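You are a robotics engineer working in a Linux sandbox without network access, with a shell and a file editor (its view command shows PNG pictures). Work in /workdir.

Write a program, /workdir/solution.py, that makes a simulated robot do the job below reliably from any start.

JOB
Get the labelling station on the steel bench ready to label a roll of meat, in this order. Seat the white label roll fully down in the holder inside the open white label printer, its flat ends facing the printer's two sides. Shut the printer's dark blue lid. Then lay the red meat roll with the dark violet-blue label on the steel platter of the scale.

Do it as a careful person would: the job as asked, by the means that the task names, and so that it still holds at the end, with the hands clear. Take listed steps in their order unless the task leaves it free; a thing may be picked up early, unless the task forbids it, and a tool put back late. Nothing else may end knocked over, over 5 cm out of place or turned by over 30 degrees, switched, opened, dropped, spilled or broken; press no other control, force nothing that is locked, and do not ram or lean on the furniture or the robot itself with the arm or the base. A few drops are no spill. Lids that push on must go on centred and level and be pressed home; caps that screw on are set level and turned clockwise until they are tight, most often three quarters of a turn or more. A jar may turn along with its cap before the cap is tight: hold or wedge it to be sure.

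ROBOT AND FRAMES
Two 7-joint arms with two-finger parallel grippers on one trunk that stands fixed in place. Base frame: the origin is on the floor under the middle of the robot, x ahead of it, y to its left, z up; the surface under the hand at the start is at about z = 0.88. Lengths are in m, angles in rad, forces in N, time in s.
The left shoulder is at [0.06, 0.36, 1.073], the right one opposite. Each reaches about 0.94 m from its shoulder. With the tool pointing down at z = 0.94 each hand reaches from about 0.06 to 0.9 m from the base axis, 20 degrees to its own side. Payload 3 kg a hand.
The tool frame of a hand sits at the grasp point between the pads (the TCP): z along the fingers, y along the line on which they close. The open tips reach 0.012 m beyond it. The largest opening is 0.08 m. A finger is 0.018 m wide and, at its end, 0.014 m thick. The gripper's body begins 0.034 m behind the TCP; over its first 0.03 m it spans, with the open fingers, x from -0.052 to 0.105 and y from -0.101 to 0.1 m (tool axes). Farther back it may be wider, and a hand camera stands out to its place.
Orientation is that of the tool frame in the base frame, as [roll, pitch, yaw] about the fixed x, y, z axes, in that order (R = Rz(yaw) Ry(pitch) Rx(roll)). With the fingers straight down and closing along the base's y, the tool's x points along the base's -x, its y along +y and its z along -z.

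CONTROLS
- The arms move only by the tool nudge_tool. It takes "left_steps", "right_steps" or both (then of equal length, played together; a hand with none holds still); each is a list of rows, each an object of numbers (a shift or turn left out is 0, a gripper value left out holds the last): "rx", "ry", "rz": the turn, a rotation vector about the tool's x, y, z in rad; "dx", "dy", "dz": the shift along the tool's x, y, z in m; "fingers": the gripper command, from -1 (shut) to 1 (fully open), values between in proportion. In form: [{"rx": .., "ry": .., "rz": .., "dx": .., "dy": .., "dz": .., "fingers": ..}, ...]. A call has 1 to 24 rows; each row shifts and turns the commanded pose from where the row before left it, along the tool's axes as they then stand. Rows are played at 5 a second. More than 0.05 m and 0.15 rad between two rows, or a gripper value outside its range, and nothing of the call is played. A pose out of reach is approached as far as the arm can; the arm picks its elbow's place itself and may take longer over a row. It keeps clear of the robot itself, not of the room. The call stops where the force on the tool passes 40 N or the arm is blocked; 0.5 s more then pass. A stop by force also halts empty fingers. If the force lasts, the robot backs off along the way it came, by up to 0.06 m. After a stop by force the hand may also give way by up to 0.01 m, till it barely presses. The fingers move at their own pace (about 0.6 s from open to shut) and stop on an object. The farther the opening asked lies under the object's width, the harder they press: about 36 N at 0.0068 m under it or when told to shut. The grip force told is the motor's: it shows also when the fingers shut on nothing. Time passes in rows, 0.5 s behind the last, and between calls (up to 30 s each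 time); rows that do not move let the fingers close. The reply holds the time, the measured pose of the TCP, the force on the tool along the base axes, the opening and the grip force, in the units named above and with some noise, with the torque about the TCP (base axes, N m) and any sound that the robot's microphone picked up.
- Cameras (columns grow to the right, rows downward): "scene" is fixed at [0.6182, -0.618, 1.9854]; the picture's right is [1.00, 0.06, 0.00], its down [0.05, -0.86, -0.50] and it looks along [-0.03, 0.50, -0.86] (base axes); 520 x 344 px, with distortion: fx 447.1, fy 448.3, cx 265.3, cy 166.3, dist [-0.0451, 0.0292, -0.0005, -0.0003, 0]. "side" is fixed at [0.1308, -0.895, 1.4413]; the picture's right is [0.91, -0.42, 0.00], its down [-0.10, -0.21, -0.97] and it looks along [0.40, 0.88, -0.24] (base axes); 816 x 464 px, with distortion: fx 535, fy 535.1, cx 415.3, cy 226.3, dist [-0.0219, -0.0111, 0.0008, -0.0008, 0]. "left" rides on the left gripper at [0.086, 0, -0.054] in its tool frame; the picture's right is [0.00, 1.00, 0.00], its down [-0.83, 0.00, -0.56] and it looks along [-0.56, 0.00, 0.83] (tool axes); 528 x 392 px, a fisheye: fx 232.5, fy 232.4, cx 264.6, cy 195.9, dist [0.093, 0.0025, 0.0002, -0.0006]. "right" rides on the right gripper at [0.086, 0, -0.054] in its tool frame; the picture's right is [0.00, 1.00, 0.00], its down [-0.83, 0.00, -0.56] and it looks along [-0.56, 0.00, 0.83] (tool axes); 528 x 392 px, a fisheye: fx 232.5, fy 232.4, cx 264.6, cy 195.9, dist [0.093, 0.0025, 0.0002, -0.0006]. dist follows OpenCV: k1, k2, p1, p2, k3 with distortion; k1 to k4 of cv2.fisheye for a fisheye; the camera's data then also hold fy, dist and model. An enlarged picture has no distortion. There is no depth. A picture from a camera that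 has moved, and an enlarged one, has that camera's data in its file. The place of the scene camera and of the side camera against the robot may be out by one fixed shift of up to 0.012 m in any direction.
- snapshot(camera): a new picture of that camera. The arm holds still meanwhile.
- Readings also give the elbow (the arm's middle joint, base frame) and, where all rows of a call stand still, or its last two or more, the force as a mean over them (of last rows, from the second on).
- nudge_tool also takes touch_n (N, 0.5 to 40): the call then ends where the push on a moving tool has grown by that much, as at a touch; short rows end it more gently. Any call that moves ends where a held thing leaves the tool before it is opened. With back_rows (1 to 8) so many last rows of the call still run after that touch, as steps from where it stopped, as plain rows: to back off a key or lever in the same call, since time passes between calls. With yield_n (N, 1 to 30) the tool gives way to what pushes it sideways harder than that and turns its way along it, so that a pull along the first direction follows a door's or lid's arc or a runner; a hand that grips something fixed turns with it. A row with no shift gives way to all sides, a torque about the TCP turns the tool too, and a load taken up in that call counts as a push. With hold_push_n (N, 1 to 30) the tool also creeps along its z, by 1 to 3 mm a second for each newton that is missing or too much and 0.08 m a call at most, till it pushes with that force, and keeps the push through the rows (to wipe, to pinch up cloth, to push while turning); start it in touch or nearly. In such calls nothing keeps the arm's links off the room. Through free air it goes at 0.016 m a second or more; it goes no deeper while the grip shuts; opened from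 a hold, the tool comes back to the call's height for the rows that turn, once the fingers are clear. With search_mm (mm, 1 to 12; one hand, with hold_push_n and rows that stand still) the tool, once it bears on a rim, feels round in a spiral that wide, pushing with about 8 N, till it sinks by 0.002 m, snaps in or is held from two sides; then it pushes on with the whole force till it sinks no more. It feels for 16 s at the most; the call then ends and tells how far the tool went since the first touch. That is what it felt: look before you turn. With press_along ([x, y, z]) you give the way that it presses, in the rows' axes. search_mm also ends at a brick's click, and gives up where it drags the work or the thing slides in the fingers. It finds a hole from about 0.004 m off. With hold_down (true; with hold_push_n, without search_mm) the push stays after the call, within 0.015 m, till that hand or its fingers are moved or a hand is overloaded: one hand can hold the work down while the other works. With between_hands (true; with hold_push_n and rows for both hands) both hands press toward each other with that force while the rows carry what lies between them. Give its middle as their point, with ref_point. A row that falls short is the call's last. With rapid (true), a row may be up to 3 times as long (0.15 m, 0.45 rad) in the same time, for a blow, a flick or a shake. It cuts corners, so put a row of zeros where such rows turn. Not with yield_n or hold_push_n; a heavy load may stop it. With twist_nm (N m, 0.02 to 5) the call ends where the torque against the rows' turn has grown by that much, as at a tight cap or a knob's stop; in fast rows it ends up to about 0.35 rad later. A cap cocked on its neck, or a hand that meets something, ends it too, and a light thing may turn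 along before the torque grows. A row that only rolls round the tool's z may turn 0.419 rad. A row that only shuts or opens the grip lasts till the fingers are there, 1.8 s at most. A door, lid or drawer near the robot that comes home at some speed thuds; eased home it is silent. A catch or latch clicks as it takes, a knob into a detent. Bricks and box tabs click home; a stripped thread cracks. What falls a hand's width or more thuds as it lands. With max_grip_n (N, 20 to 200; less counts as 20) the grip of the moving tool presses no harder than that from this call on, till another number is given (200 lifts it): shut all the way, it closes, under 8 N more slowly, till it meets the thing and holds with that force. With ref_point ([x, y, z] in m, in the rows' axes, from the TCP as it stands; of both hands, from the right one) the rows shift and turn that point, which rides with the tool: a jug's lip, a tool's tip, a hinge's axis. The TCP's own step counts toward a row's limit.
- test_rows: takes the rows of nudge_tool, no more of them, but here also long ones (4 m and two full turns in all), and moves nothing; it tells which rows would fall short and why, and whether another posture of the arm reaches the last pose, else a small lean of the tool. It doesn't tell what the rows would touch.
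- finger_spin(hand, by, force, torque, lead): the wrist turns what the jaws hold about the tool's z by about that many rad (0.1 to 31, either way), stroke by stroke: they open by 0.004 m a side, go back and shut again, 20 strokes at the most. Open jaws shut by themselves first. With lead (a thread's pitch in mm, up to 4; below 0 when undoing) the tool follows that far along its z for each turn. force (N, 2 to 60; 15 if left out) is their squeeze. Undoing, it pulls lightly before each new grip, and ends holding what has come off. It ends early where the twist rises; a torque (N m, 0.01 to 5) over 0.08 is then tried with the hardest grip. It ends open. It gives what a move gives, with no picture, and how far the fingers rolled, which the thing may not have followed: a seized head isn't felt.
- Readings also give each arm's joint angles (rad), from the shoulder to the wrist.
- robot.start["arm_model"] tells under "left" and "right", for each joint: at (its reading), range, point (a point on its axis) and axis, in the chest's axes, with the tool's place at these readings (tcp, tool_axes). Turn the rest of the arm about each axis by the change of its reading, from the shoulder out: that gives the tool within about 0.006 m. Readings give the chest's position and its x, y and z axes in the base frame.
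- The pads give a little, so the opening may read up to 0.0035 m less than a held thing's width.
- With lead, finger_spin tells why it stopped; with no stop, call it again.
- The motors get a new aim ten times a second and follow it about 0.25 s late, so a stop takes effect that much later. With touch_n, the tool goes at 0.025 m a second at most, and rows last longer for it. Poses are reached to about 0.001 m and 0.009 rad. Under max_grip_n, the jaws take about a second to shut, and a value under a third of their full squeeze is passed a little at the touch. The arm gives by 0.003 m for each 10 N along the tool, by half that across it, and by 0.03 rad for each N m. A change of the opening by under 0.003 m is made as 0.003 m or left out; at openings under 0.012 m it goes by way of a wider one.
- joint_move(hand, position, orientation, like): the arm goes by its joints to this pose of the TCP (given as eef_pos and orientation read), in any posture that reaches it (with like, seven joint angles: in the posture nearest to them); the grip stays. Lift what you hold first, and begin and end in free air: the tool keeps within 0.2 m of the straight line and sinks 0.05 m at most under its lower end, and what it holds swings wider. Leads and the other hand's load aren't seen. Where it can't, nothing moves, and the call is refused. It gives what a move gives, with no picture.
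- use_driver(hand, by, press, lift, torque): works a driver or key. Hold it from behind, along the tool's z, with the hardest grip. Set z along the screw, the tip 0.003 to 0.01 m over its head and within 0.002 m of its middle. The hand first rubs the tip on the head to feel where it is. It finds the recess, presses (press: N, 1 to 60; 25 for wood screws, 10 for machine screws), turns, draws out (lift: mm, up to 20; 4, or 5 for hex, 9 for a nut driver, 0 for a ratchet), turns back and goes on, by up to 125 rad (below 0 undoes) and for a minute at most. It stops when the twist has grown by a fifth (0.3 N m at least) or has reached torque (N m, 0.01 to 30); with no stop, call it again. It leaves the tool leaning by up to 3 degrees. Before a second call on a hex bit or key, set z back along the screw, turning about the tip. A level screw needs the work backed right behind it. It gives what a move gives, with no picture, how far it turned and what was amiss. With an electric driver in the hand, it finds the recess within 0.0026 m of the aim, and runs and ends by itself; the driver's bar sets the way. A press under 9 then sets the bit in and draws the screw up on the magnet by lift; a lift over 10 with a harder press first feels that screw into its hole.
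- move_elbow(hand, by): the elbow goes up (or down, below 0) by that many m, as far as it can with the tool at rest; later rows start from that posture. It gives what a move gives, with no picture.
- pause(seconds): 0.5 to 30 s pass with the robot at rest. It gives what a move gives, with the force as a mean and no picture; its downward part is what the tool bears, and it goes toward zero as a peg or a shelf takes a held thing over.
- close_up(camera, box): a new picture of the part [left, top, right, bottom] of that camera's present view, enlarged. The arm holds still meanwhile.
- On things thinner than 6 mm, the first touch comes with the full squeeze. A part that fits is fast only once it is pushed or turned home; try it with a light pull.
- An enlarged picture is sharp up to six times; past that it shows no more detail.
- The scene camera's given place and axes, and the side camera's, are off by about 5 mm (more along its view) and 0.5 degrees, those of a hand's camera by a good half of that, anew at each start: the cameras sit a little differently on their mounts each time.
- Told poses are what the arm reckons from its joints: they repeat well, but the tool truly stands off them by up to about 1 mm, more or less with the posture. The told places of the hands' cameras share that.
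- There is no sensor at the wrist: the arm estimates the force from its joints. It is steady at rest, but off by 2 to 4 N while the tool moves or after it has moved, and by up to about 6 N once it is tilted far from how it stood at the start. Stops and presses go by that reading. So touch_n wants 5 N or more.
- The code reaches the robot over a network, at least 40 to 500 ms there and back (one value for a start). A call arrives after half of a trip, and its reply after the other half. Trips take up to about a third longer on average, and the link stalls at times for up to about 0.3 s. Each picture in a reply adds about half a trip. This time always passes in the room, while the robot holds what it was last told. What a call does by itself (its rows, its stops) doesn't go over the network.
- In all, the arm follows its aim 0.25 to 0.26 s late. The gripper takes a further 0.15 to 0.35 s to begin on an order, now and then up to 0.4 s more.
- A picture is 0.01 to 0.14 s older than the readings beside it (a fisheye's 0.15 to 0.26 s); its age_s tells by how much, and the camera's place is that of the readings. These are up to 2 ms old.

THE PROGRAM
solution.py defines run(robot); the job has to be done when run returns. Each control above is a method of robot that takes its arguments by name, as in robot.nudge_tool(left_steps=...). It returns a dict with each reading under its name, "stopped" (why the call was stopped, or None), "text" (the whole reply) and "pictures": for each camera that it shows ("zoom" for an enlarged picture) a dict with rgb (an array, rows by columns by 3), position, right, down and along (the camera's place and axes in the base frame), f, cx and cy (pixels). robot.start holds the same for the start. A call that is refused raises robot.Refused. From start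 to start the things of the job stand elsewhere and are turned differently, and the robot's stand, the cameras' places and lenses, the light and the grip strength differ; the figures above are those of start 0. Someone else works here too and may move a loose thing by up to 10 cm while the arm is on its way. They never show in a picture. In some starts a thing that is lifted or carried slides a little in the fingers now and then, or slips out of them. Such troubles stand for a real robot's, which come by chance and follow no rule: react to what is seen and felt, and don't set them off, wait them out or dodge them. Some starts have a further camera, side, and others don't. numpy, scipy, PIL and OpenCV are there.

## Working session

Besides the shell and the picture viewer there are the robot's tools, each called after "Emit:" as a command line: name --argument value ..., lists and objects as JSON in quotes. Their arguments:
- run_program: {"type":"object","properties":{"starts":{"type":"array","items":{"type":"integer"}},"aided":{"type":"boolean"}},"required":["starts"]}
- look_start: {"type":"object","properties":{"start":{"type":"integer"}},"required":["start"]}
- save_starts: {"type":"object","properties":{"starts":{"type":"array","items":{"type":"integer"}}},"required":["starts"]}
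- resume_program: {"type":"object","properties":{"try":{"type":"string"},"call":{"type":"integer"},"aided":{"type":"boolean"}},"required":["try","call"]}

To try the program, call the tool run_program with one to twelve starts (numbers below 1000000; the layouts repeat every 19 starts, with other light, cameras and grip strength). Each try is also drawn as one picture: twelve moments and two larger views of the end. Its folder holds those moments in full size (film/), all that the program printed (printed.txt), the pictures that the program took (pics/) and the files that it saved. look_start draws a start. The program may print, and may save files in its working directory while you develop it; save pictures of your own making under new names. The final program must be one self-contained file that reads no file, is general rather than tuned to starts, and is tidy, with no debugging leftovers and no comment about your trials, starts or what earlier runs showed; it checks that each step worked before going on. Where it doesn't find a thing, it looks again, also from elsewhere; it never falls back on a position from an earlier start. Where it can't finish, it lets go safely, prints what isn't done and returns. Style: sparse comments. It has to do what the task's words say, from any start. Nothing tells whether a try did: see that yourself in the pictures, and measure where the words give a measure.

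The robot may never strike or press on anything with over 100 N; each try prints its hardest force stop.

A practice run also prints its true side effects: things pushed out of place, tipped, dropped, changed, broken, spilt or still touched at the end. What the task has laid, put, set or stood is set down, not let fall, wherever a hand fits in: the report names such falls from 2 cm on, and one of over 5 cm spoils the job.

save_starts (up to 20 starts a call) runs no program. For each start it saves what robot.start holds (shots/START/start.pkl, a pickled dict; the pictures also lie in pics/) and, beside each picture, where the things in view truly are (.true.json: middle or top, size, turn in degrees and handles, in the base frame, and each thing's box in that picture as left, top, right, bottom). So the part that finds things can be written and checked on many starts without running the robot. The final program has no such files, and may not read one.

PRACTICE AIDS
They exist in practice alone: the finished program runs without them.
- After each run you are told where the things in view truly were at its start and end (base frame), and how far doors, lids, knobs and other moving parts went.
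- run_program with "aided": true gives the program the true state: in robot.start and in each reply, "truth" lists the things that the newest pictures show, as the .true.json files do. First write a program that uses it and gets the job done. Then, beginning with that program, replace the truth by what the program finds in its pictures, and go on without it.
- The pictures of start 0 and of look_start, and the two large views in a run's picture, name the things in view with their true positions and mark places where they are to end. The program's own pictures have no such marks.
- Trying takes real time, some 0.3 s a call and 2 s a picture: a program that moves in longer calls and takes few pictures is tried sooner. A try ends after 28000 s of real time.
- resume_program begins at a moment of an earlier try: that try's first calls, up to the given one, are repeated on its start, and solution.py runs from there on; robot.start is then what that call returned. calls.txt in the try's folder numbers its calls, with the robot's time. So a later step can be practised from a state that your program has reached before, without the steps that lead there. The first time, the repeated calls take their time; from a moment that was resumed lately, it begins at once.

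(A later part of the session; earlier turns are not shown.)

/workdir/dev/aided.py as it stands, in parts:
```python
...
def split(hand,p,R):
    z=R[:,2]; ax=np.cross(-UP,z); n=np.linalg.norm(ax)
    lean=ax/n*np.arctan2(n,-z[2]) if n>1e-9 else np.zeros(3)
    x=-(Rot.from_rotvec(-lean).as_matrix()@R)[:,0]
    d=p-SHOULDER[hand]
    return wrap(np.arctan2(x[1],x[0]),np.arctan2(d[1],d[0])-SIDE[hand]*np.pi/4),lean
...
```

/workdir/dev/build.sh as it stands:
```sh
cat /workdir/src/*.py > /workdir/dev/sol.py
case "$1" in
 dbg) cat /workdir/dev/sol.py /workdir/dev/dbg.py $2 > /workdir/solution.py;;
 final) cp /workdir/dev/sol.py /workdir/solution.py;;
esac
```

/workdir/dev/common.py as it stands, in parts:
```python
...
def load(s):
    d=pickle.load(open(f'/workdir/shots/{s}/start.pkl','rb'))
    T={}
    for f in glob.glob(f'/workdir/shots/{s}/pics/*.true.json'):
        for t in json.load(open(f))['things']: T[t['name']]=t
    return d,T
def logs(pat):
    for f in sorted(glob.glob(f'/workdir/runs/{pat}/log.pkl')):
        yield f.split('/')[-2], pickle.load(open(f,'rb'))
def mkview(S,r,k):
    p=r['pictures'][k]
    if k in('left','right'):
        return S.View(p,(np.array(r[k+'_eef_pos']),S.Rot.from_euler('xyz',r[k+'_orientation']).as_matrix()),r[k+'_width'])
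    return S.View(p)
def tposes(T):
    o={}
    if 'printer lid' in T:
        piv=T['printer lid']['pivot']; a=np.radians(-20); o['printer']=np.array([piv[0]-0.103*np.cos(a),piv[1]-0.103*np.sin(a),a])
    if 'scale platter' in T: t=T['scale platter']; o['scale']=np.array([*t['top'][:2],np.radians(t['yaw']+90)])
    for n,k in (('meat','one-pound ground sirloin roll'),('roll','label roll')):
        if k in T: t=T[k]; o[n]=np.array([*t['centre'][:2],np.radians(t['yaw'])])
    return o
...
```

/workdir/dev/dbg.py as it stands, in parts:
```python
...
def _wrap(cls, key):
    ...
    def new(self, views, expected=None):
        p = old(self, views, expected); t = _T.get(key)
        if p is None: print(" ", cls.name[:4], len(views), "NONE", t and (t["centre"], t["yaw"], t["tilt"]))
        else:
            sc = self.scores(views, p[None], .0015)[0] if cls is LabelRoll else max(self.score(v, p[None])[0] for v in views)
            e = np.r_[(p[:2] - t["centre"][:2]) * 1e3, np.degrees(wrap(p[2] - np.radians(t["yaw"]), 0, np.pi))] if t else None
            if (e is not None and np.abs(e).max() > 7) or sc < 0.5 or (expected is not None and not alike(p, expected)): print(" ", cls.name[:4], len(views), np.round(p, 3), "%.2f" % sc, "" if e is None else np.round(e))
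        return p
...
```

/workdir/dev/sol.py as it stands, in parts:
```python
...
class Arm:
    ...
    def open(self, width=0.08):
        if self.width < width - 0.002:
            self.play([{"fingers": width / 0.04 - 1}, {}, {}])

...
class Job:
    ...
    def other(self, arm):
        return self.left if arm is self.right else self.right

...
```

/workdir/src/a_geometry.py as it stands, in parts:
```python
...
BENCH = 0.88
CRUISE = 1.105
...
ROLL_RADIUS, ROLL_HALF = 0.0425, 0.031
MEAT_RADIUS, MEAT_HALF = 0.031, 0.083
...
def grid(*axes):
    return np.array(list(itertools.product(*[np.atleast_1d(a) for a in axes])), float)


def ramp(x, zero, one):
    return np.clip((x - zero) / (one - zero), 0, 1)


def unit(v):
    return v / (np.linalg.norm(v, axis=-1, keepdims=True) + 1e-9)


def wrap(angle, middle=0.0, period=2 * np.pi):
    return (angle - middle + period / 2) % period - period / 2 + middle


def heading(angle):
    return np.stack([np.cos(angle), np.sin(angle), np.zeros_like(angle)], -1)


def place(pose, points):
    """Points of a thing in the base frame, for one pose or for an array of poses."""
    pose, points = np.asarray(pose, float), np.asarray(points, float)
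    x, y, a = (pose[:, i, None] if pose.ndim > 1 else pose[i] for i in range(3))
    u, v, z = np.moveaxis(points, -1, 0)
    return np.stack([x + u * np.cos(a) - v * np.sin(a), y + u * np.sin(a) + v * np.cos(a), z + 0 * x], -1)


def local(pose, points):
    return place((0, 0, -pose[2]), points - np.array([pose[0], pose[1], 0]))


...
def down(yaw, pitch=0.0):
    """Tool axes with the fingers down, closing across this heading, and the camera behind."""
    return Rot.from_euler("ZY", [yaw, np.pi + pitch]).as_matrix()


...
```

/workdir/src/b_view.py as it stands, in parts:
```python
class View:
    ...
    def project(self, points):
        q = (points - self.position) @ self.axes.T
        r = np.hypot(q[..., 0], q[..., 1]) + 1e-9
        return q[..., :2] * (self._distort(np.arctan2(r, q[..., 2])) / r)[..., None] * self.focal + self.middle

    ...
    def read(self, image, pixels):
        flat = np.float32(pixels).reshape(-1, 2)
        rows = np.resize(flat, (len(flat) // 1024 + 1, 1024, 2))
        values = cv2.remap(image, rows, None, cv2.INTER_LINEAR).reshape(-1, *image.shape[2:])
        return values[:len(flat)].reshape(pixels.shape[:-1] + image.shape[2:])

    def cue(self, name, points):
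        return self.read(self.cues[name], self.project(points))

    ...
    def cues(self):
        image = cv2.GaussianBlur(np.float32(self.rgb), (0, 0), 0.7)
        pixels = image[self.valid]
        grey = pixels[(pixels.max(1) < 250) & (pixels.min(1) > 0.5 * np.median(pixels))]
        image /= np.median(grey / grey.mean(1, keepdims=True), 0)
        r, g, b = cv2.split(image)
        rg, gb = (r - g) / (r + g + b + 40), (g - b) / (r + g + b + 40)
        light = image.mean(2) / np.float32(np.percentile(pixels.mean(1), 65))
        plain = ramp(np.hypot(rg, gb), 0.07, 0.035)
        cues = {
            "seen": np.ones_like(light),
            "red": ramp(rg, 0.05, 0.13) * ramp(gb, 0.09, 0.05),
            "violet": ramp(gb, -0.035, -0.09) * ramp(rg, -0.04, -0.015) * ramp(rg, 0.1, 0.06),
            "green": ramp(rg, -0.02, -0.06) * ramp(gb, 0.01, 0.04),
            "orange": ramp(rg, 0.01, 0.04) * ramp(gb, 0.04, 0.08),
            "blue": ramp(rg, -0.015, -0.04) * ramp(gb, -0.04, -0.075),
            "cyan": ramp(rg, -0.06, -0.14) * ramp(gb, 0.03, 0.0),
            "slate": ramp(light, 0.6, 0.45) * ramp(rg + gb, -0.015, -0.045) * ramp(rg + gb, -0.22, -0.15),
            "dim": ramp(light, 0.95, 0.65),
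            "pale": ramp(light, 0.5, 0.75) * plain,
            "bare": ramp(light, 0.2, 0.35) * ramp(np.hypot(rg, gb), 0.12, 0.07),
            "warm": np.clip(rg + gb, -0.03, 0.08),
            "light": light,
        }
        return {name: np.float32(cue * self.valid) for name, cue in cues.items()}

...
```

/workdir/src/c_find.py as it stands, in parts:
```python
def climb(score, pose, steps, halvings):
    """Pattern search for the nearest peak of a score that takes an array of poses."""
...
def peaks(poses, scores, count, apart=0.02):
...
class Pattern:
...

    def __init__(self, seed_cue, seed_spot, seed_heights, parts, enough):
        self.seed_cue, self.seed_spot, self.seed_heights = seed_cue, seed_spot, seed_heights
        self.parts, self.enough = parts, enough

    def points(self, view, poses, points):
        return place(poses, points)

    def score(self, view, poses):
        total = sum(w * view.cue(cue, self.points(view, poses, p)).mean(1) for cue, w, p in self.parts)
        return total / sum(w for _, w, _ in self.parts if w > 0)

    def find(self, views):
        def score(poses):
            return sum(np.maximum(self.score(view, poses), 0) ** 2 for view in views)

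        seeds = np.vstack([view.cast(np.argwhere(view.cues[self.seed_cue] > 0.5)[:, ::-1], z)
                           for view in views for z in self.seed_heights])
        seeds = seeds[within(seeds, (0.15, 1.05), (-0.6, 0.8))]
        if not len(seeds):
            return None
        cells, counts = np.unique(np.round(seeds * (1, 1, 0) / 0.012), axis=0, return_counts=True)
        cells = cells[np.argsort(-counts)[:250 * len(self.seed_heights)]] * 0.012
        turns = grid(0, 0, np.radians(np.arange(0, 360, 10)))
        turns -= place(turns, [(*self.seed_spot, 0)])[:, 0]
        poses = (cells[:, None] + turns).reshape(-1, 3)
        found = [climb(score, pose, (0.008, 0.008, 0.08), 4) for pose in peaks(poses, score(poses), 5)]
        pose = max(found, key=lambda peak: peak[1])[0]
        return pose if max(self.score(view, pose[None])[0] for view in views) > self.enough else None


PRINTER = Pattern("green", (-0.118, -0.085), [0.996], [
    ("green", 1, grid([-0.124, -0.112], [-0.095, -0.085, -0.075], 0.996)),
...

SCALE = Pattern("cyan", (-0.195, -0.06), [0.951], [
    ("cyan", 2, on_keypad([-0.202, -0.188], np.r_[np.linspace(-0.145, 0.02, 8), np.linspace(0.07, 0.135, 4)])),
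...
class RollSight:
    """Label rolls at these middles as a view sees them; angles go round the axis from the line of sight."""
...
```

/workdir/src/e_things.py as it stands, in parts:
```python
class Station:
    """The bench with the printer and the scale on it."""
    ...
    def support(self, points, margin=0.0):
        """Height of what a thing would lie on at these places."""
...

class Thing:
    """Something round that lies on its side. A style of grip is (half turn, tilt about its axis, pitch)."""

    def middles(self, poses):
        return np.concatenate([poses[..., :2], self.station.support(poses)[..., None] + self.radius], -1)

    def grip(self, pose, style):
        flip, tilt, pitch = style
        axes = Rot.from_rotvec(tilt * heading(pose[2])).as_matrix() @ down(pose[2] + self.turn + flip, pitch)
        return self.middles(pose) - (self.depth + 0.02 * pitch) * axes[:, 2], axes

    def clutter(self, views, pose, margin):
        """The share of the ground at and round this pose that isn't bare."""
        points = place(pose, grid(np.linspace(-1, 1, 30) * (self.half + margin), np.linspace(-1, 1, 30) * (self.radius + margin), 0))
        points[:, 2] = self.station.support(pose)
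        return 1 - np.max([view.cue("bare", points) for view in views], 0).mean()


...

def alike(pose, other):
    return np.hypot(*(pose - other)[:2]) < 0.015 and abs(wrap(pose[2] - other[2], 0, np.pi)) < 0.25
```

View /workdir/dev/m.png

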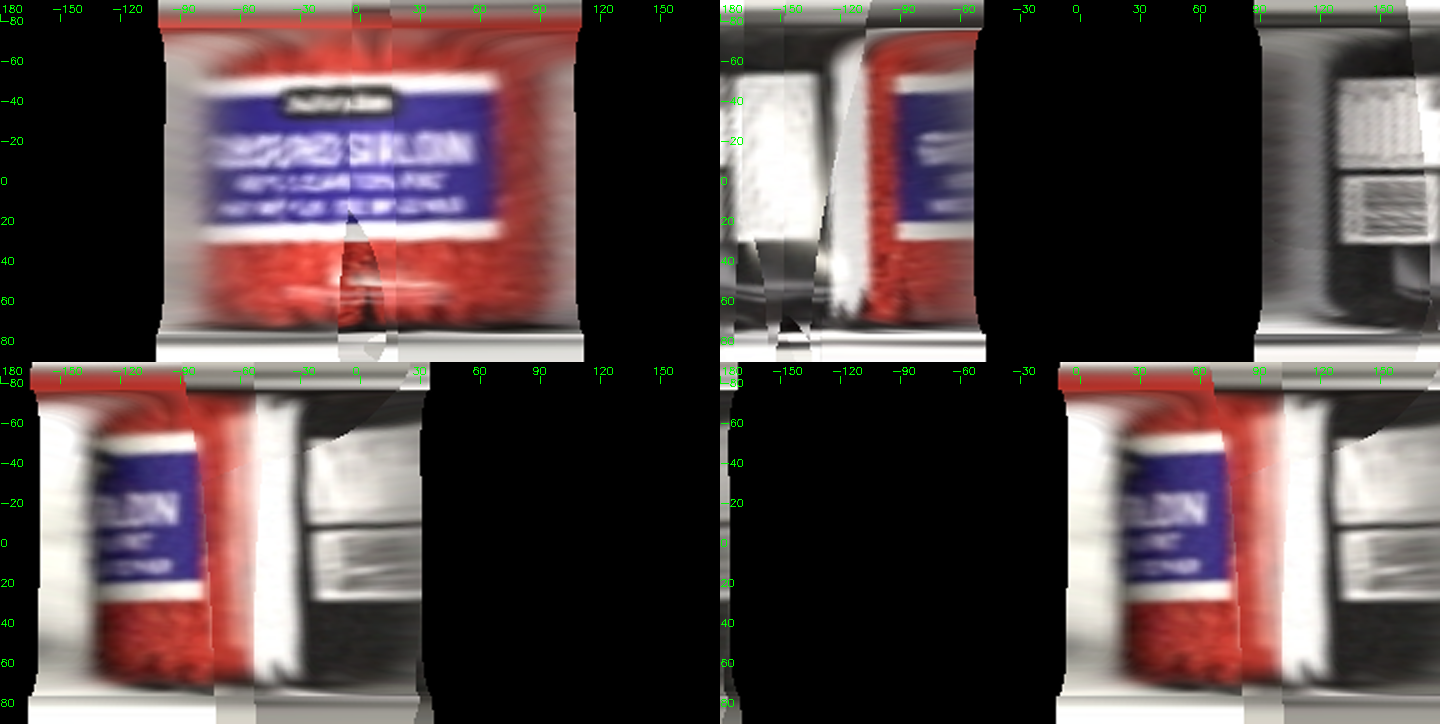

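```bash
cd /workdir && python3 - <<'EOF'
s=open('src/b_view.py').read()
s=s.replace('''        return {name: np.float32(cue * self.valid)''','''        cues["black"] = ramp(light, 0.45, 0.28) * (1 - cues["red"]) * (1 - cues["violet"])
        return {name: np.float32(cue * self.valid)''')
open('src/b_view.py','w').write(s)

s=open('src/c_find.py').read()
s=s.replace('''    def __init__(self, seed_cue, seed_spot, seed_heights, parts, enough):
        self.seed_cue, self.seed_spot, self.seed_heights = seed_cue, seed_spot, seed_heights
        self.parts, self.enough = parts, enough

    def points(self, view, poses, points):
        return place(poses, points)
''','''    def __init__(self, seed_cue, seed_point, parts, enough):
        self.seed_cue, self.seed_point, self.parts, self.enough = seed_cue, np.array(seed_point), parts, enough
''').replace('self.points(view, poses, p)','place(poses, p)')
s=s.replace('''[:, ::-1], z)
                           for view in views for z in self.seed_heights])''','''[:, ::-1], self.seed_point[2]) for view in views])''')
s=s.replace('[:250 * len(self.seed_heights)]','[:250]').replace('place(turns, [(*self.seed_spot, 0)])','place(turns, [self.seed_point * (1, 1, 0)])')
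s=s.replace('(-0.118, -0.085), [0.996]','(-0.118, -0.085, 0.996)').replace('(-0.195, -0.06), [0.951]','(-0.195, -0.06, 0.951)')
s+='''

class MeatSight:
    """The meat roll's skin: red with the violet label on one side, black with white panels on the other."""

    INKS = ("red", "violet", "black")
    CAP = 0.045

    def __init__(self):
        self.body = grid(np.linspace(-0.056, 0.056, 15), np.linspace(-1.15, 1.15, 7))
        self.caps = np.vstack([grid([-1, 1], np.linspace(-0.9, 0.9, 5), 0.026), grid([-1, 1], [-1.2, -0.8, -0.4, 0.4, 0.8, 1.2], 0.036)])
        self.beside = grid(np.linspace(-0.045, 0.045, 5), [-0.0375, -0.034, 0.034, 0.0375])
        along, angle = np.vstack([self.body, self.caps[:10, :2] * (0.07, 0.8)]).T
        outside = np.full((len(self.caps) - 10 + len(self.beside), 1), -1 / 32)
        self.weights = []
        for way, spin in grid([-1, 1], np.radians(np.arange(0, 360, 15))):
            ink = self.ink(way * along, np.abs(wrap(angle + spin))) == np.arange(3)[:, None]
            share = unit(ink.sum(1) ** 0.25) ** 2
            white = ~ink.any(0)
            on_skin = ink.T * share / np.maximum(ink.sum(1), 1) - 0.7 * white[:, None] / white.sum()
            self.weights.append(np.vstack([on_skin, outside * share / share.max()]).ravel())

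    @staticmethod
    def ink(along, angle):
        label, panel = np.abs(along + 0.012) < 0.033, np.abs(along + 0.012) < 0.041
        return np.select([label & (angle < 1.4), panel & (angle < 1.4), angle < 1.82, angle < 2.2, panel & (angle > 2.3)], [1, -1, 0, -1, -1], 2)

    def likeness(self, view, middle, axis):
        """The best match over all spins of the roll about its axis."""
        across = unit(np.cross(axis, view.position - middle))
        frame = np.stack([axis, across, np.cross(across, axis)], 1)
        along, angle = self.body.T
        body = np.column_stack([along, MEAT_RADIUS * np.sin(angle), MEAT_RADIUS * np.cos(angle)]) @ frame
        end, angle, radius = self.caps.T[..., None]
        ends = end * self.CAP * axis[:, None]
        outward = end * unit(np.cross((view.position - middle)[:, None] - ends, across[:, None]))
        caps = ends + radius * (np.cos(angle) * outward + np.sin(angle) * across[:, None])
        pixels = view.project(middle[:, None] + np.hstack([body, caps, self.beside @ frame[:, :2]]))
        inks = view.read(np.dstack([view.cues[name] for name in self.INKS]), pixels)
        return (inks.reshape(len(middle), -1) @ np.transpose(self.weights)).max(1)
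'''
open('src/c_find.py','w').write(s)

s=open('src/e_things.py').read()
a=s.index('class Thing'); 
s=s[:a]+'''def alike(pose, other):
    return np.hypot(*(pose - other)[:2]) < 0.015 and abs(wrap(pose[2] - other[2], 0, np.pi)) < 0.25


class Thing:
    """Something round that lies on its side. A style of grip is (half turn, tilt about its axis, pitch)."""

    def __init__(self, station):
        self.station = station

    def middles(self, poses):
        return np.concatenate([poses[..., :2], self.station.support(poses)[..., None] + self.radius], -1)

    def grip(self, pose, style):
        flip, tilt, pitch = style
        axes = Rot.from_rotvec(tilt * heading(pose[2])).as_matrix() @ down(pose[2] + self.turn + flip, pitch)
        return self.middles(pose) - (self.depth + 0.02 * pitch) * axes[:, 2], axes

    def clutter(self, views, pose, margin):
        """The share of the ground at and round this pose that isn't bare."""
        points = place(pose, grid(np.linspace(-1, 1, 30) * (self.half + margin), np.linspace(-1, 1, 30) * (self.radius + margin), 0))
        points[:, 2] = self.station.support(pose)
        return 1 - np.max([view.cue("bare", points) for view in views], 0).mean()

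    def scores(self, views, poses, tolerance):
        likeness = [self.likeness(view, self.middles(poses), heading(poses[:, 2]), tolerance) for view in views]
        return np.mean(np.maximum(likeness, 0) ** 0.75, 0) ** (4 / 3)

    def locate(self, views, expected=None):
        """The thing's pose, anywhere on the station or within a hand's breadth of the expected one."""
        poses = grid(np.arange(0.18, 1.0, 0.012), np.arange(-0.55, 0.65, 0.012), np.arange(0, np.pi, np.pi / 12))
        if expected is not None:
            poses = poses[np.hypot(*(poses - expected)[:, :2].T) < 0.13]
        rough = np.concatenate([self.scores(views, part, 0.004) for part in np.array_split(poses, len(poses) // 3000 + 1)])
        found = []
        for pose in peaks(poses, rough, 10) + ([] if expected is None else [expected]):
            pose, _ = climb(lambda p: self.scores(views, p, 0.003), pose, (0.004, 0.004, 0.1), 2)
            pose, score = climb(lambda p: self.scores(views, p, 0.0015), pose, (0.002, 0.002, 0.04), 3)
            found.append((score * (1.3 if expected is not None and alike(pose, expected) else 1), pose))
        score, pose = max(found, key=lambda peak: peak[0])
        return pose if score > self.enough * (1 if expected is None else 1.3) else None


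class LabelRoll(Thing):
    name, radius, half, enough = "label roll", ROLL_RADIUS, ROLL_HALF, 0.3
    turn, depth, squeeze, carry_height = np.pi / 2, 0.028, 200, CRUISE
    styles = grid([0, np.pi], [0, -0.25, 0.25, -0.5, 0.5], 0)

    def likeness(self, view, middles, axes, tolerance):
        return RollSight(view, middles, axes).likeness(tolerance) * np.where(middles[:, 2] > BENCH + 0.05, 0.8, 1)


class MeatRoll(Thing):
    name, radius, half, enough = "meat roll", MEAT_RADIUS, MEAT_HALF, 0.35
    turn, depth, squeeze, carry_height = 0.0, 0.003, 30, 1.052
    styles = grid([0, np.pi], [0, -0.15, 0.15, -0.3, 0.3], [0, 0.12])
    sight = MeatSight()

    def likeness(self, view, middles, axes, tolerance):
        return self.sight.likeness(view, middles, axes)
'''
open('src/e_things.py','w').write(s)
s=open('dev/dbg.py').read()
s=s.replace('self.scores(views, p[None], .0015)[0] if cls is LabelRoll else max(self.score(v, p[None])[0] for v in views)','self.scores(views, p[None], .0015)[0]')
open('dev/dbg.py','w').write(s)
EOF
sh dev/build.sh
cat > dev/ev.py <<'EOF'
"""Offline evaluation over logged runs: groups of search views and single hover views."""
import sys,time,re; sys.path.insert(0,'/workdir/dev')
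from common import *; from sol import *; import sol as S
KEY={'roll':'label roll','meat':'one-pound ground sirloin roll'}
def layout(n): return int(n.split('start')[1])%19
def cases(pat,kind):
    for n,log in logs(pat):
        T=dict(load(layout(n))[1]); tp=tposes(T); st=Station(tp['printer'],tp['scale']); group=[]; aided='truth' in log[0][1]; lifted=False
        thing=(LabelRoll if kind=='roll' else MeatRoll)(st); hand='right' if kind=='roll' else 'left'
        for tag,r in log[1:]:
            for t in r.get('truth') or []: T[t['name']]=t
            k=list(r['pictures'])[0]
            if k not in('left','right'): continue
            P=np.array(r[k+'_eef_pos']); t=T[KEY[kind]]; c=np.array(t['centre']); pose=np.r_[c[:2],np.radians(t['yaw'])]
            if lifted or c[2]<0.9 or (kind=='roll' and abs(c[2]-0.955)<0.01): continue
            if (abs(P[0]-0.34)<0.004 and abs(P[2]-1.22)<0.004) or (abs(P[0]-0.42)<0.004 and abs(P[2]-1.14)<0.004):
                group.append(mkview(S,r,k))
                if len(group)==3:
                    if k==hand: yield n,tag,thing,group,pose,None
                    group=[]
            elif r[k+'_width']>0.075 and np.hypot(*(P-c)[:2])<0.075 and 0.05<P[2]-c[2]<0.18:
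                yield n,tag,thing,[mkview(S,r,k)],pose,pose+[0.004,-0.004,0.05]
                if not aided and P[2]-c[2]<0.1: lifted=True
            elif kind=='meat' and c[2]>1 and k=='left' and abs(P[2]-1.2)<0.004 and tag!=log[-1][0]:
                yield n,tag,thing,[mkview(S,r,k)],pose,None
def judge(n,tag,thing,V,pose,exp):
    poses=grid(np.arange(0.18,1.0,0.012),np.arange(-0.55,0.65,0.012),np.arange(0,np.pi,np.pi/12))
    if exp is not None: poses=poses[np.hypot(*(poses-exp)[:,:2].T)<0.13]
    rough=np.concatenate([thing.scores(V,p,0.004) for p in np.array_split(poses,len(poses)//3000+1)]); F=[]
    for p in peaks(poses,rough,10)+([] if exp is None else [exp]):
        p,_=climb(lambda q:thing.scores(V,q,0.003),p,(0.004,0.004,0.1),2); F.append(climb(lambda q:thing.scores(V,q,0.0015),p,(0.002,0.002,0.04),3))
    good=max([f for f in F if alike(f[0],pose)],key=lambda f:f[1],default=(pose*np.nan,0)); bad=max([f for f in F if not alike(f[0],pose)],key=lambda f:f[1],default=(pose,0))
    d=local(pose,good[0]*(1,1,0))*1e3
    return good[1],bad[1],d[0],d[1],np.degrees(wrap(good[0][2]-pose[2],0,np.pi)),np.hypot(*(bad[0]-pose)[:2])
if __name__=='__main__':
    R={}; t0=time.time()
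    for pat in sys.argv[2:]:
      for c in cases(pat,sys.argv[1]):
        j=judge(*c); k='hover' if c[5] is not None else 'wide%d'%len(c[3]); R.setdefault(k,[]).append(j)
        if j[0]<0.5 or j[1]>0.75*j[0] or max(map(abs,j[2:5]))>6: print(c[0],c[1],k,'true %.2f false %.2f err %.0f %.0f %.0f (false at %.2f)'%j)
    for k,a in R.items():
        a=np.array(a); print(k,len(a),'true min/med %.2f %.2f false med/max %.2f %.2f'%(a[:,0].min(),np.median(a[:,0]),np.median(a[:,1]),a[:,1].max()),'err mean',np.nanmean(a[:,2:5],0).round(1),'sd',np.nanstd(a[:,2:5],0).round(1))
    print('%.0fs'%(time.time()-t0))
EOF
python3 dev/ev.py meat '011_start39' '011_start4[04]' '009*'
```

```text
011_start39 136 hover true 0.64 false 0.59 err -1 -1 0 (false at 0.15)
011_start39 173 hover true 0.80 false 0.62 err 0 -2 -1 (false at 0.07)
011_start39 207 hover true 0.80 false 0.63 err 1 -2 -1 (false at 0.07)
011_start40 120 wide3 true 0.76 false 0.52 err -2 7 -0 (false at 0.03)
011_start40 127 hover true 0.71 false 0.58 err -0 2 0 (false at 0.13)
011_start44 87 hover true 0.64 false 0.53 err -1 6 1 (false at 0.13)
011_start44 120 hover true 0.51 false 0.54 err 1 5 -3 (false at 0.12)
011_start44 139 wide1 true 0.88 false 0.68 err -3 -2 -0 (false at 0.03)
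009_start28 81 wide3 true 0.84 false 0.60 err 6 1 -0 (false at 0.02)
009_start35 90 hover true 0.61 false 0.57 err 8 -5 -0 (false at 0.11)
009_start35 108 wide1 true 0.91 false 0.61 err 3 8 -1 (false at 0.02)
wide3 13 true min/med 0.63 0.76 false med/max 0.48 0.60 err mean [0.6 1.8 0.9] sd [2.5 3.2 1.1]
hover 18 true min/med 0.51 0.76 false med/max 0.53 0.63 err mean [1.8 0.  0.2] sd [2.8 3.4 1. ]
wide1 5 true min/med 0.88 0.89 false med/max 0.61 0.68 err mean [ 1.3  1.9 -0.4] sd [2.9 4.  0.4]
55s
```

```bash
cd /workdir && ls && ls src dev runs && wc -l src/*.py && cat dev/build.sh && cat src/a_geometry.py src/b_view.py src/c_find.py
```

```text
dev
pics
runs
shots
solution.py
src
start0
dev:
aided.py
base.py
build.sh
cam.py
common.py
dbg.py
ev.py
fault.py
m.png
m_left.png
m_right.png
m_scene0.png
m_scene1.png
mont.py
plan.py
sol.py
t1.py
t10.py
t11.py
t12.py
t2.py
t3.py
t4.py
t5.py
t6.py
t7.py
t8.py
t9.py

runs:
002_start0
003_start0
004_start0
005_start0
006_start1
006_start2
006_start3
007_start10
007_start11
007_start4
007_start5
007_start6
007_start7
007_start8
007_start9
008_start19
008_start20
009_start19
009_start22
009_start28
009_start35
010_start103
010_start106
010_start107
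010_start108
010_start109
010_start110
010_start112
010_start113
011_start39
011_start40
011_start42
011_start44
011_start45
011_start48

src:
a_geometry.py
b_view.py
c_find.py
d_fit.py
e_things.py
f_arm.py
g_job.py
   85 src/a_geometry.py
  124 src/b_view.py
  158 src/c_find.py
   52 src/d_fit.py
   83 src/e_things.py
  120 src/f_arm.py
  313 src/g_job.py
  935 total
cat /workdir/src/*.py > /workdir/dev/sol.py
case "$1" in
 dbg) cat /workdir/dev/sol.py /workdir/dev/dbg.py $2 > /workdir/solution.py;;
 final) cp /workdir/dev/sol.py /workdir/solution.py;;
esac
"""Seat the label roll in the printer, shut its lid, then lay the meat roll on the scale."""
import itertools
from functools import cached_property

import cv2
import numpy as np
from scipy.optimize import least_squares
from scipy.spatial.transform import Rotation as Rot

UP = np.array([0.0, 0.0, 1.0])
BENCH = 0.88
CRUISE = 1.105
TRIES = 8

# A thing's pose is (x, y, heading). The printer's origin is the middle of its well and the
# scale's the middle of its platter, both heading to their backs; a roll heads along its axis.
RIM, CHEEK_TOP, SEAT = 1.0, 0.962, 0.955
WELL = (0.048, 0.058)
HINGE, LID_OPEN = np.array([0.103, 0.0, 1.007]), np.radians(105)
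LID_LENGTH, LID_HALF_WIDTH, LID_HALF_THICK, TAB_END = 0.25, 0.064, 0.006, 0.273
PLATTER, PLATTER_HALF = 0.98, np.array([0.14, 0.165])
ROLL_RADIUS, ROLL_HALF = 0.0425, 0.031
MEAT_RADIUS, MEAT_HALF = 0.031, 0.083


class Failure(Exception):
    pass


def grid(*axes):
    return np.array(list(itertools.product(*[np.atleast_1d(a) for a in axes])), float)


def ramp(x, zero, one):
    return np.clip((x - zero) / (one - zero), 0, 1)


def unit(v):
    return v / (np.linalg.norm(v, axis=-1, keepdims=True) + 1e-9)


def wrap(angle, middle=0.0, period=2 * np.pi):
    return (angle - middle + period / 2) % period - period / 2 + middle


def heading(angle):
    return np.stack([np.cos(angle), np.sin(angle), np.zeros_like(angle)], -1)


def place(pose, points):
    """Points of a thing in the base frame, for one pose or for an array of poses."""
    pose, points = np.asarray(pose, float), np.asarray(points, float)
    x, y, a = (pose[:, i, None] if pose.ndim > 1 else pose[i] for i in range(3))
    u, v, z = np.moveaxis(points, -1, 0)
    return np.stack([x + u * np.cos(a) - v * np.sin(a), y + u * np.sin(a) + v * np.cos(a), z + 0 * x], -1)


def local(pose, points):
    return place((0, 0, -pose[2]), points - np.array([pose[0], pose[1], 0]))


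def within(points, us, vs, margin=0.0):
    low, high = np.array([us, vs]).T
    return np.all((points[..., :2] > low - margin) & (points[..., :2] < high + margin), -1)


def at_height(position, z):
    return np.array([position[0], position[1], z])


def down(yaw, pitch=0.0):
    """Tool axes with the fingers down, closing across this heading, and the camera behind."""
    return Rot.from_euler("ZY", [yaw, np.pi + pitch]).as_matrix()


def on_lid(angle, points):
    """Lid points (from the hinge, across, out of its top face) in the printer's frame."""
    c, s = np.cos(angle), np.sin(angle)
    return HINGE + np.asarray(points) @ np.array([[-c, 0, s], [0, 1, 0], [s, 0, c]])


def on_keypad(u, v):
    points = grid(u, v, 0)
    points[:, 2] = 0.931 + 0.364 * (points[:, 0] + 0.25)
    return points


class View:
    """One picture with its camera model and the cue maps drawn from it."""

    def __init__(self, picture, tool=None, width=0.08):
        self.rgb = picture["rgb"]
        self.told = np.array(picture["position"]), np.array([picture[k] for k in ("right", "down", "along")])
        self.position, self.axes = self.told
        self.focal = np.array([picture["f"], picture.get("fy", picture["f"])])
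        self.middle = np.array([picture["cx"], picture["cy"]])
        self.fisheye = picture.get("model") == "fisheye"
        self.dist = np.array(picture.get("dist", np.zeros(5)))
        self.valid = self._free_of_gripper(tool, width) if tool else np.ones(self.rgb.shape[:2], bool)
        self.edge_maps = {}

    def remount(self, error):
        position, axes = self.told
        self.position = position + error[:3] @ axes
        self.axes = Rot.from_rotvec(error[3:]).as_matrix() @ axes
        return self

    def _distort(self, angle):
        k = self.dist
        if self.fisheye:
            return angle * np.polyval([*k[3::-1], 1], angle ** 2)
        r = np.tan(np.minimum(angle, 1.0))
        return r * np.polyval([k[1], k[0], 1], r ** 2)

    @cached_property
    def _lens(self):
        angles = np.linspace(0, 1.6 if self.fisheye else 1.0, 400)
        return angles, self._distort(angles)

    def project(self, points):
        q = (points - self.position) @ self.axes.T
        r = np.hypot(q[..., 0], q[..., 1]) + 1e-9
        return q[..., :2] * (self._distort(np.arctan2(r, q[..., 2])) / r)[..., None] * self.focal + self.middle

    def cast(self, pixels, height):
        xy = (pixels - self.middle) / self.focal
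        angle = np.interp(np.linalg.norm(xy, axis=1), *self._lens[::-1])[:, None]
        rays = np.hstack([unit(xy) * np.sin(angle), np.cos(angle)]) @ self.axes
        rays = rays[rays[:, 2] < -0.1]
        return self.position + rays * (height - self.position[2]) / rays[:, 2:]

    def _free_of_gripper(self, tool, width):
        position, axes = tool
        hidden = np.zeros(self.rgb.shape[:2], np.uint8)
        parts = [grid(0.016, np.linspace(y, y + 0.02, 3), [-0.034, -0.06]) for y in np.arange(-0.12, 0.11, 0.02)]
        for s in (-1, 1):
            parts.append(grid([-0.009, 0.009], s * (width / 2 + np.array([0, 0.014])), [0.012, -0.008]))
            parts.append(np.vstack([parts[-1][1::2], grid([-0.011, 0.011], s * (width / 2 + np.array([0.01, 0.026])), [-0.02, -0.036])]))
        for part in parts:
            cv2.fillConvexPoly(hidden, cv2.convexHull(np.int32(self.project(position + part @ axes.T))), 1)
        _, regions = cv2.connectedComponents(np.uint8(cv2.blur(self.rgb.max(2), (3, 3)) < 14))
        corners = regions[[0, 0, -1, -1], [0, -1, 0, -1]]
        hidden[np.isin(regions, corners[corners > 0])] = 1
        return cv2.dilate(hidden, np.ones((11, 11), np.uint8)) == 0

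    def read(self, image, pixels):
        flat = np.float32(pixels).reshape(-1, 2)
        rows = np.resize(flat, (len(flat) // 1024 + 1, 1024, 2))
        values = cv2.remap(image, rows, None, cv2.INTER_LINEAR).reshape(-1, *image.shape[2:])
        return values[:len(flat)].reshape(pixels.shape[:-1] + image.shape[2:])

    def cue(self, name, points):
        return self.read(self.cues[name], self.project(points))

    @cached_property
    def cues(self):
        image = cv2.GaussianBlur(np.float32(self.rgb), (0, 0), 0.7)
        pixels = image[self.valid]
        grey = pixels[(pixels.max(1) < 250) & (pixels.min(1) > 0.5 * np.median(pixels))]
        image /= np.median(grey / grey.mean(1, keepdims=True), 0)
        r, g, b = cv2.split(image)
        rg, gb = (r - g) / (r + g + b + 40), (g - b) / (r + g + b + 40)
        light = image.mean(2) / np.float32(np.percentile(pixels.mean(1), 65))
        plain = ramp(np.hypot(rg, gb), 0.07, 0.035)
        cues = {
            "seen": np.ones_like(light),
            "red": ramp(rg, 0.05, 0.13) * ramp(gb, 0.09, 0.05),
            "violet": ramp(gb, -0.035, -0.09) * ramp(rg, -0.04, -0.015) * ramp(rg, 0.1, 0.06),
            "green": ramp(rg, -0.02, -0.06) * ramp(gb, 0.01, 0.04),
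            "orange": ramp(rg, 0.01, 0.04) * ramp(gb, 0.04, 0.08),
            "blue": ramp(rg, -0.015, -0.04) * ramp(gb, -0.04, -0.075),
            "cyan": ramp(rg, -0.06, -0.14) * ramp(gb, 0.03, 0.0),
            "slate": ramp(light, 0.6, 0.45) * ramp(rg + gb, -0.015, -0.045) * ramp(rg + gb, -0.22, -0.15),
            "dim": ramp(light, 0.95, 0.65),
            "pale": ramp(light, 0.5, 0.75) * plain,
            "bare": ramp(light, 0.2, 0.35) * ramp(np.hypot(rg, gb), 0.12, 0.07),
            "warm": np.clip(rg + gb, -0.03, 0.08),
            "light": light,
        }
        cues["black"] = ramp(light, 0.45, 0.28) * (1 - cues["red"]) * (1 - cues["violet"])
        return {name: np.float32(cue * self.valid) for name, cue in cues.items()}

    @cached_property
    def thin_edges(self):
        """Edge pixels as their strength and twice their normal's angle (cosine, sine)."""
        image = cv2.GaussianBlur(np.float32(self.rgb), (0, 0), 1.1)
        gx, gy = (cv2.Sobel(image, -1, *d, scale=1 / 8) for d in ((1, 0), (0, 1)))
        c, s = (gx ** 2 - gy ** 2).mean(2), (2 * gx * gy).mean(2)
        size, angle = np.sqrt(np.hypot(c, s)), np.arctan2(s, c)
        rows, columns = np.indices(size.shape)
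        here, step = np.dstack([columns, rows]), np.dstack([np.cos(angle / 2), np.sin(angle / 2)])
        ridge = (size >= self.read(size, here + step)) & (size > self.read(size, here - step))
        noise = max(0.3, np.percentile(size[self.valid & (self.rgb.min(2) < 250)], 30))
        strength = ramp(size, 1.5 * noise, 4.5 * noise) * ridge * self.valid
        return np.float32(np.dstack([strength, strength * np.cos(angle), strength * np.sin(angle)]))

    def blur(self, point, tolerance):
        return max(1.2, round(2 * tolerance * self.focal[0] / np.linalg.norm(point - self.position)) / 2)

    def edges(self, blur):
        if blur not in self.edge_maps:
            self.edge_maps[blur] = cv2.GaussianBlur(self.thin_edges, (0, 0), blur) * np.float32(2.5 * blur)
        return self.edge_maps[blur]

    def edge_match(self, points, tangents, blur):
        pixels = self.project(points)
        x, y = np.moveaxis(unit(self.project(points + 1e-3 * tangents) - pixels), -1, 0)
        field = self.read(self.edges(blur), pixels)
        return np.clip(field[..., 1] * (y * y - x * x) - field[..., 2] * 2 * x * y, -0.5, 1)


def climb(score, pose, steps, halvings):
    """Pattern search for the nearest peak of a score that takes an array of poses."""
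    moves = grid(*[(0, -1, 1)] * len(pose)) * steps
    for _ in range(halvings):
        for _ in range(8):
            scores = score(pose + moves)
            pose = pose + moves[np.argmax(scores)]
            if np.argmax(scores) == 0:
                break
        moves = moves / 2
    return pose, scores.max()


def peaks(poses, scores, count, apart=0.02):
    found = []
    for pose in poses[np.argsort(-scores)[:600]]:
        if all(np.hypot(*(pose - p)[:2]) > apart or abs(wrap(pose[2] - p[2], 0, np.pi)) > 0.5 for p in found):
            found.append(pose)
            if len(found) == count:
                break
    return found


class Pattern:
    """A thing known by its colours: parts of (cue, weight, points), and one coloured spot to start from."""

    def __init__(self, seed_cue, seed_point, parts, enough):
        self.seed_cue, self.seed_point, self.parts, self.enough = seed_cue, np.array(seed_point), parts, enough

    def score(self, view, poses):
        total = sum(w * view.cue(cue, place(poses, p)).mean(1) for cue, w, p in self.parts)
        return total / sum(w for _, w, _ in self.parts if w > 0)

    def find(self, views):
        def score(poses):
            return sum(np.maximum(self.score(view, poses), 0) ** 2 for view in views)

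        seeds = np.vstack([view.cast(np.argwhere(view.cues[self.seed_cue] > 0.5)[:, ::-1], self.seed_point[2]) for view in views])
        seeds = seeds[within(seeds, (0.15, 1.05), (-0.6, 0.8))]
        if not len(seeds):
            return None
        cells, counts = np.unique(np.round(seeds * (1, 1, 0) / 0.012), axis=0, return_counts=True)
        cells = cells[np.argsort(-counts)[:250]] * 0.012
        turns = grid(0, 0, np.radians(np.arange(0, 360, 10)))
        turns -= place(turns, [self.seed_point * (1, 1, 0)])[:, 0]
        poses = (cells[:, None] + turns).reshape(-1, 3)
        found = [climb(score, pose, (0.008, 0.008, 0.08), 4) for pose in peaks(poses, score(poses), 5)]
        pose = max(found, key=lambda peak: peak[1])[0]
        return pose if max(self.score(view, pose[None])[0] for view in views) > self.enough else None


PRINTER = Pattern("green", (-0.118, -0.085, 0.996), [
    ("green", 1, grid([-0.124, -0.112], [-0.095, -0.085, -0.075], 0.996)),
    ("slate", 2, on_lid(LID_OPEN, grid(np.linspace(0.012, 0.24, 7), [-0.055, -0.02, 0.02, 0.055], 0))),
    ("slate", -1, on_lid(LID_OPEN, grid(np.linspace(0.05, 0.24, 7), [-0.076, 0.076], 0))),
    ("pale", 1, grid([-0.135, -0.095, -0.056, 0.056, 0.085], [-0.052, 0, 0.052], RIM)),
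    ("dim", 1, grid([-0.04, 0, 0.04], [-0.05, -0.03, 0.03, 0.05], RIM)),
    ("dim", -1, grid([-0.056, 0.056], [-0.05, -0.03, 0.03, 0.05], RIM)),
], enough=0.55)

SCALE = Pattern("cyan", (-0.195, -0.06, 0.951), [
    ("cyan", 2, on_keypad([-0.202, -0.188], np.r_[np.linspace(-0.145, 0.02, 8), np.linspace(0.07, 0.135, 4)])),
    ("green", 0.5, on_keypad([-0.256, -0.243], [-0.153, -0.14, -0.127])),
    ("orange", 0.5, on_keypad([-0.256, -0.243], [-0.098, -0.085, -0.072])),
    ("blue", 0.5, on_keypad([-0.256, -0.243], [-0.043, -0.03, -0.017])),
    ("dim", 1, on_keypad([-0.225, -0.168], np.linspace(-0.16, 0.155, 6))),
    ("pale", 1, grid([-0.13, -0.07], np.linspace(-0.15, 0.15, 5), PLATTER)),
], enough=0.5)


class RollSight:
    """Label rolls at these middles as a view sees them; angles go round the axis from the line of sight."""

    def __init__(self, view, middle, axis):
        sight = view.position - middle
        offset = np.sum(sight * axis, 1, keepdims=True)
        toward = sight - offset * axis
        self.view, self.middle, self.axis = view, middle[:, None], axis[:, None]
        self.toward, self.across = unit(toward)[:, None], np.cross(axis, unit(toward))[:, None]
        self.limb = np.arccos(np.minimum(ROLL_RADIUS / (np.linalg.norm(toward, axis=1, keepdims=True) + 1e-9), 1))
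        self.near = np.sign(offset) * ROLL_HALF
        self.end_seen = ramp((np.abs(offset[:, 0]) - ROLL_HALF) / np.linalg.norm(sight, axis=1), 0.05, 0.3)

    def radial(self, angle):
        return np.cos(angle)[..., None] * self.toward + np.sin(angle)[..., None] * self.across

    def spot(self, angle, along, radius=ROLL_RADIUS):
        return self.middle + radius * self.radial(angle) + (along + 0 * angle)[..., None] * self.axis

    def likeness(self, tolerance):
        """Outline, blank paper and brown core, against any ground."""
        view, limb, near = self.view, self.limb, self.near
        blur = view.blur(self.middle.mean((0, 1)), tolerance)

        def arc(angle, along):
            return view.edge_match(self.spot(angle, along), self.radial(angle + np.pi / 2), blur).mean(1)

        spread = np.linspace(-0.85, 0.85, 7)
        side, along = grid([-1, 1], np.linspace(-0.8, 0.8, 5) * ROLL_HALF).T
        outline = view.edge_match(self.spot(limb * side, along), self.axis, blur).mean(1)
        outline += 0.7 * (arc(limb * spread, near) + arc(limb * spread, -near))
        outline += 0.7 * self.end_seen * arc(np.pi + (np.pi - limb) * spread, near)
        side, along = grid([-0.45, 0, 0.45], [-0.01, 0.01]).T
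        paper = view.project(self.spot(limb * side, along))
        blank = view.read(view.cues["pale"], paper) * ramp(view.read(view.edges(blur), paper)[..., 0], 0.9, 0.2)
        ring = np.linspace(0, 2 * np.pi, 8, endpoint=False) + 0 * limb
        core, face = (view.cue("warm", self.spot(ring, near, radius)).mean(1) for radius in (0.018, 0.032))
        return (outline / 2.4 + 0.3 * self.end_seen * ramp(core - face, 0, 0.03)) * blank.mean(1) ** 2

    def contrast(self):
        """How much lighter it is just inside the outline than just outside: for a dark ground."""
        spread = np.linspace(-0.8, 0.8, 7)
        side, along = np.vstack([grid([-1, 1], spread), grid(spread, [-1, 1])]).T
        inner, outer = (self.spot(self.limb * side, along * (ROLL_HALF + d), ROLL_RADIUS + d) for d in (-0.001, 0.001))
        step = np.log((self.view.cue("light", inner) + 0.02) / (self.view.cue("light", outer) + 0.02))
        return (ramp(step, 0.05, 0.8) * (self.view.cue("seen", outer) > 0.99)).mean(1)


class MeatSight:
    """The meat roll's skin: red with the violet label on one side, black with white panels on the other."""

    INKS = ("red", "violet", "black")
    CAP = 0.045

    def __init__(self):
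        self.body = grid(np.linspace(-0.056, 0.056, 15), np.linspace(-1.15, 1.15, 7))
        self.caps = np.vstack([grid([-1, 1], np.linspace(-0.9, 0.9, 5), 0.026), grid([-1, 1], [-1.2, -0.8, -0.4, 0.4, 0.8, 1.2], 0.036)])
        self.beside = grid(np.linspace(-0.045, 0.045, 5), [-0.0375, -0.034, 0.034, 0.0375])
        along, angle = np.vstack([self.body, self.caps[:10, :2] * (0.07, 0.8)]).T
        outside = np.full((len(self.caps) - 10 + len(self.beside), 1), -1 / 32)
        self.weights = []
        for way, spin in grid([-1, 1], np.radians(np.arange(0, 360, 15))):
            ink = self.ink(way * along, np.abs(wrap(angle + spin))) == np.arange(3)[:, None]
            share = unit(ink.sum(1) ** 0.25) ** 2
            white = ~ink.any(0)
            on_skin = ink.T * share / np.maximum(ink.sum(1), 1) - 0.7 * white[:, None] / white.sum()
            self.weights.append(np.vstack([on_skin, outside * share / share.max()]).ravel())

    @staticmethod
    def ink(along, angle):
        label, panel = np.abs(along + 0.012) < 0.033, np.abs(along + 0.012) < 0.041
        return np.select([label & (angle < 1.4), panel & (angle < 1.4), angle < 1.82, angle < 2.2, panel & (angle > 2.3)], [1, -1, 0, -1, -1], 2)

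    def likeness(self, view, middle, axis):
        """The best match over all spins of the roll about its axis."""
        across = unit(np.cross(axis, view.position - middle))
        frame = np.stack([axis, across, np.cross(across, axis)], 1)
        along, angle = self.body.T
        body = np.column_stack([along, MEAT_RADIUS * np.sin(angle), MEAT_RADIUS * np.cos(angle)]) @ frame
        end, angle, radius = self.caps.T[..., None]
        ends = end * self.CAP * axis[:, None]
        outward = end * unit(np.cross((view.position - middle)[:, None] - ends, across[:, None]))
        caps = ends + radius * (np.cos(angle) * outward + np.sin(angle) * across[:, None])
        pixels = view.project(middle[:, None] + np.hstack([body, caps, self.beside @ frame[:, :2]]))
        inks = view.read(np.dstack([view.cues[name] for name in self.INKS]), pixels)
        return (inks.reshape(len(middle), -1) @ np.transpose(self.weights)).max(1)
```

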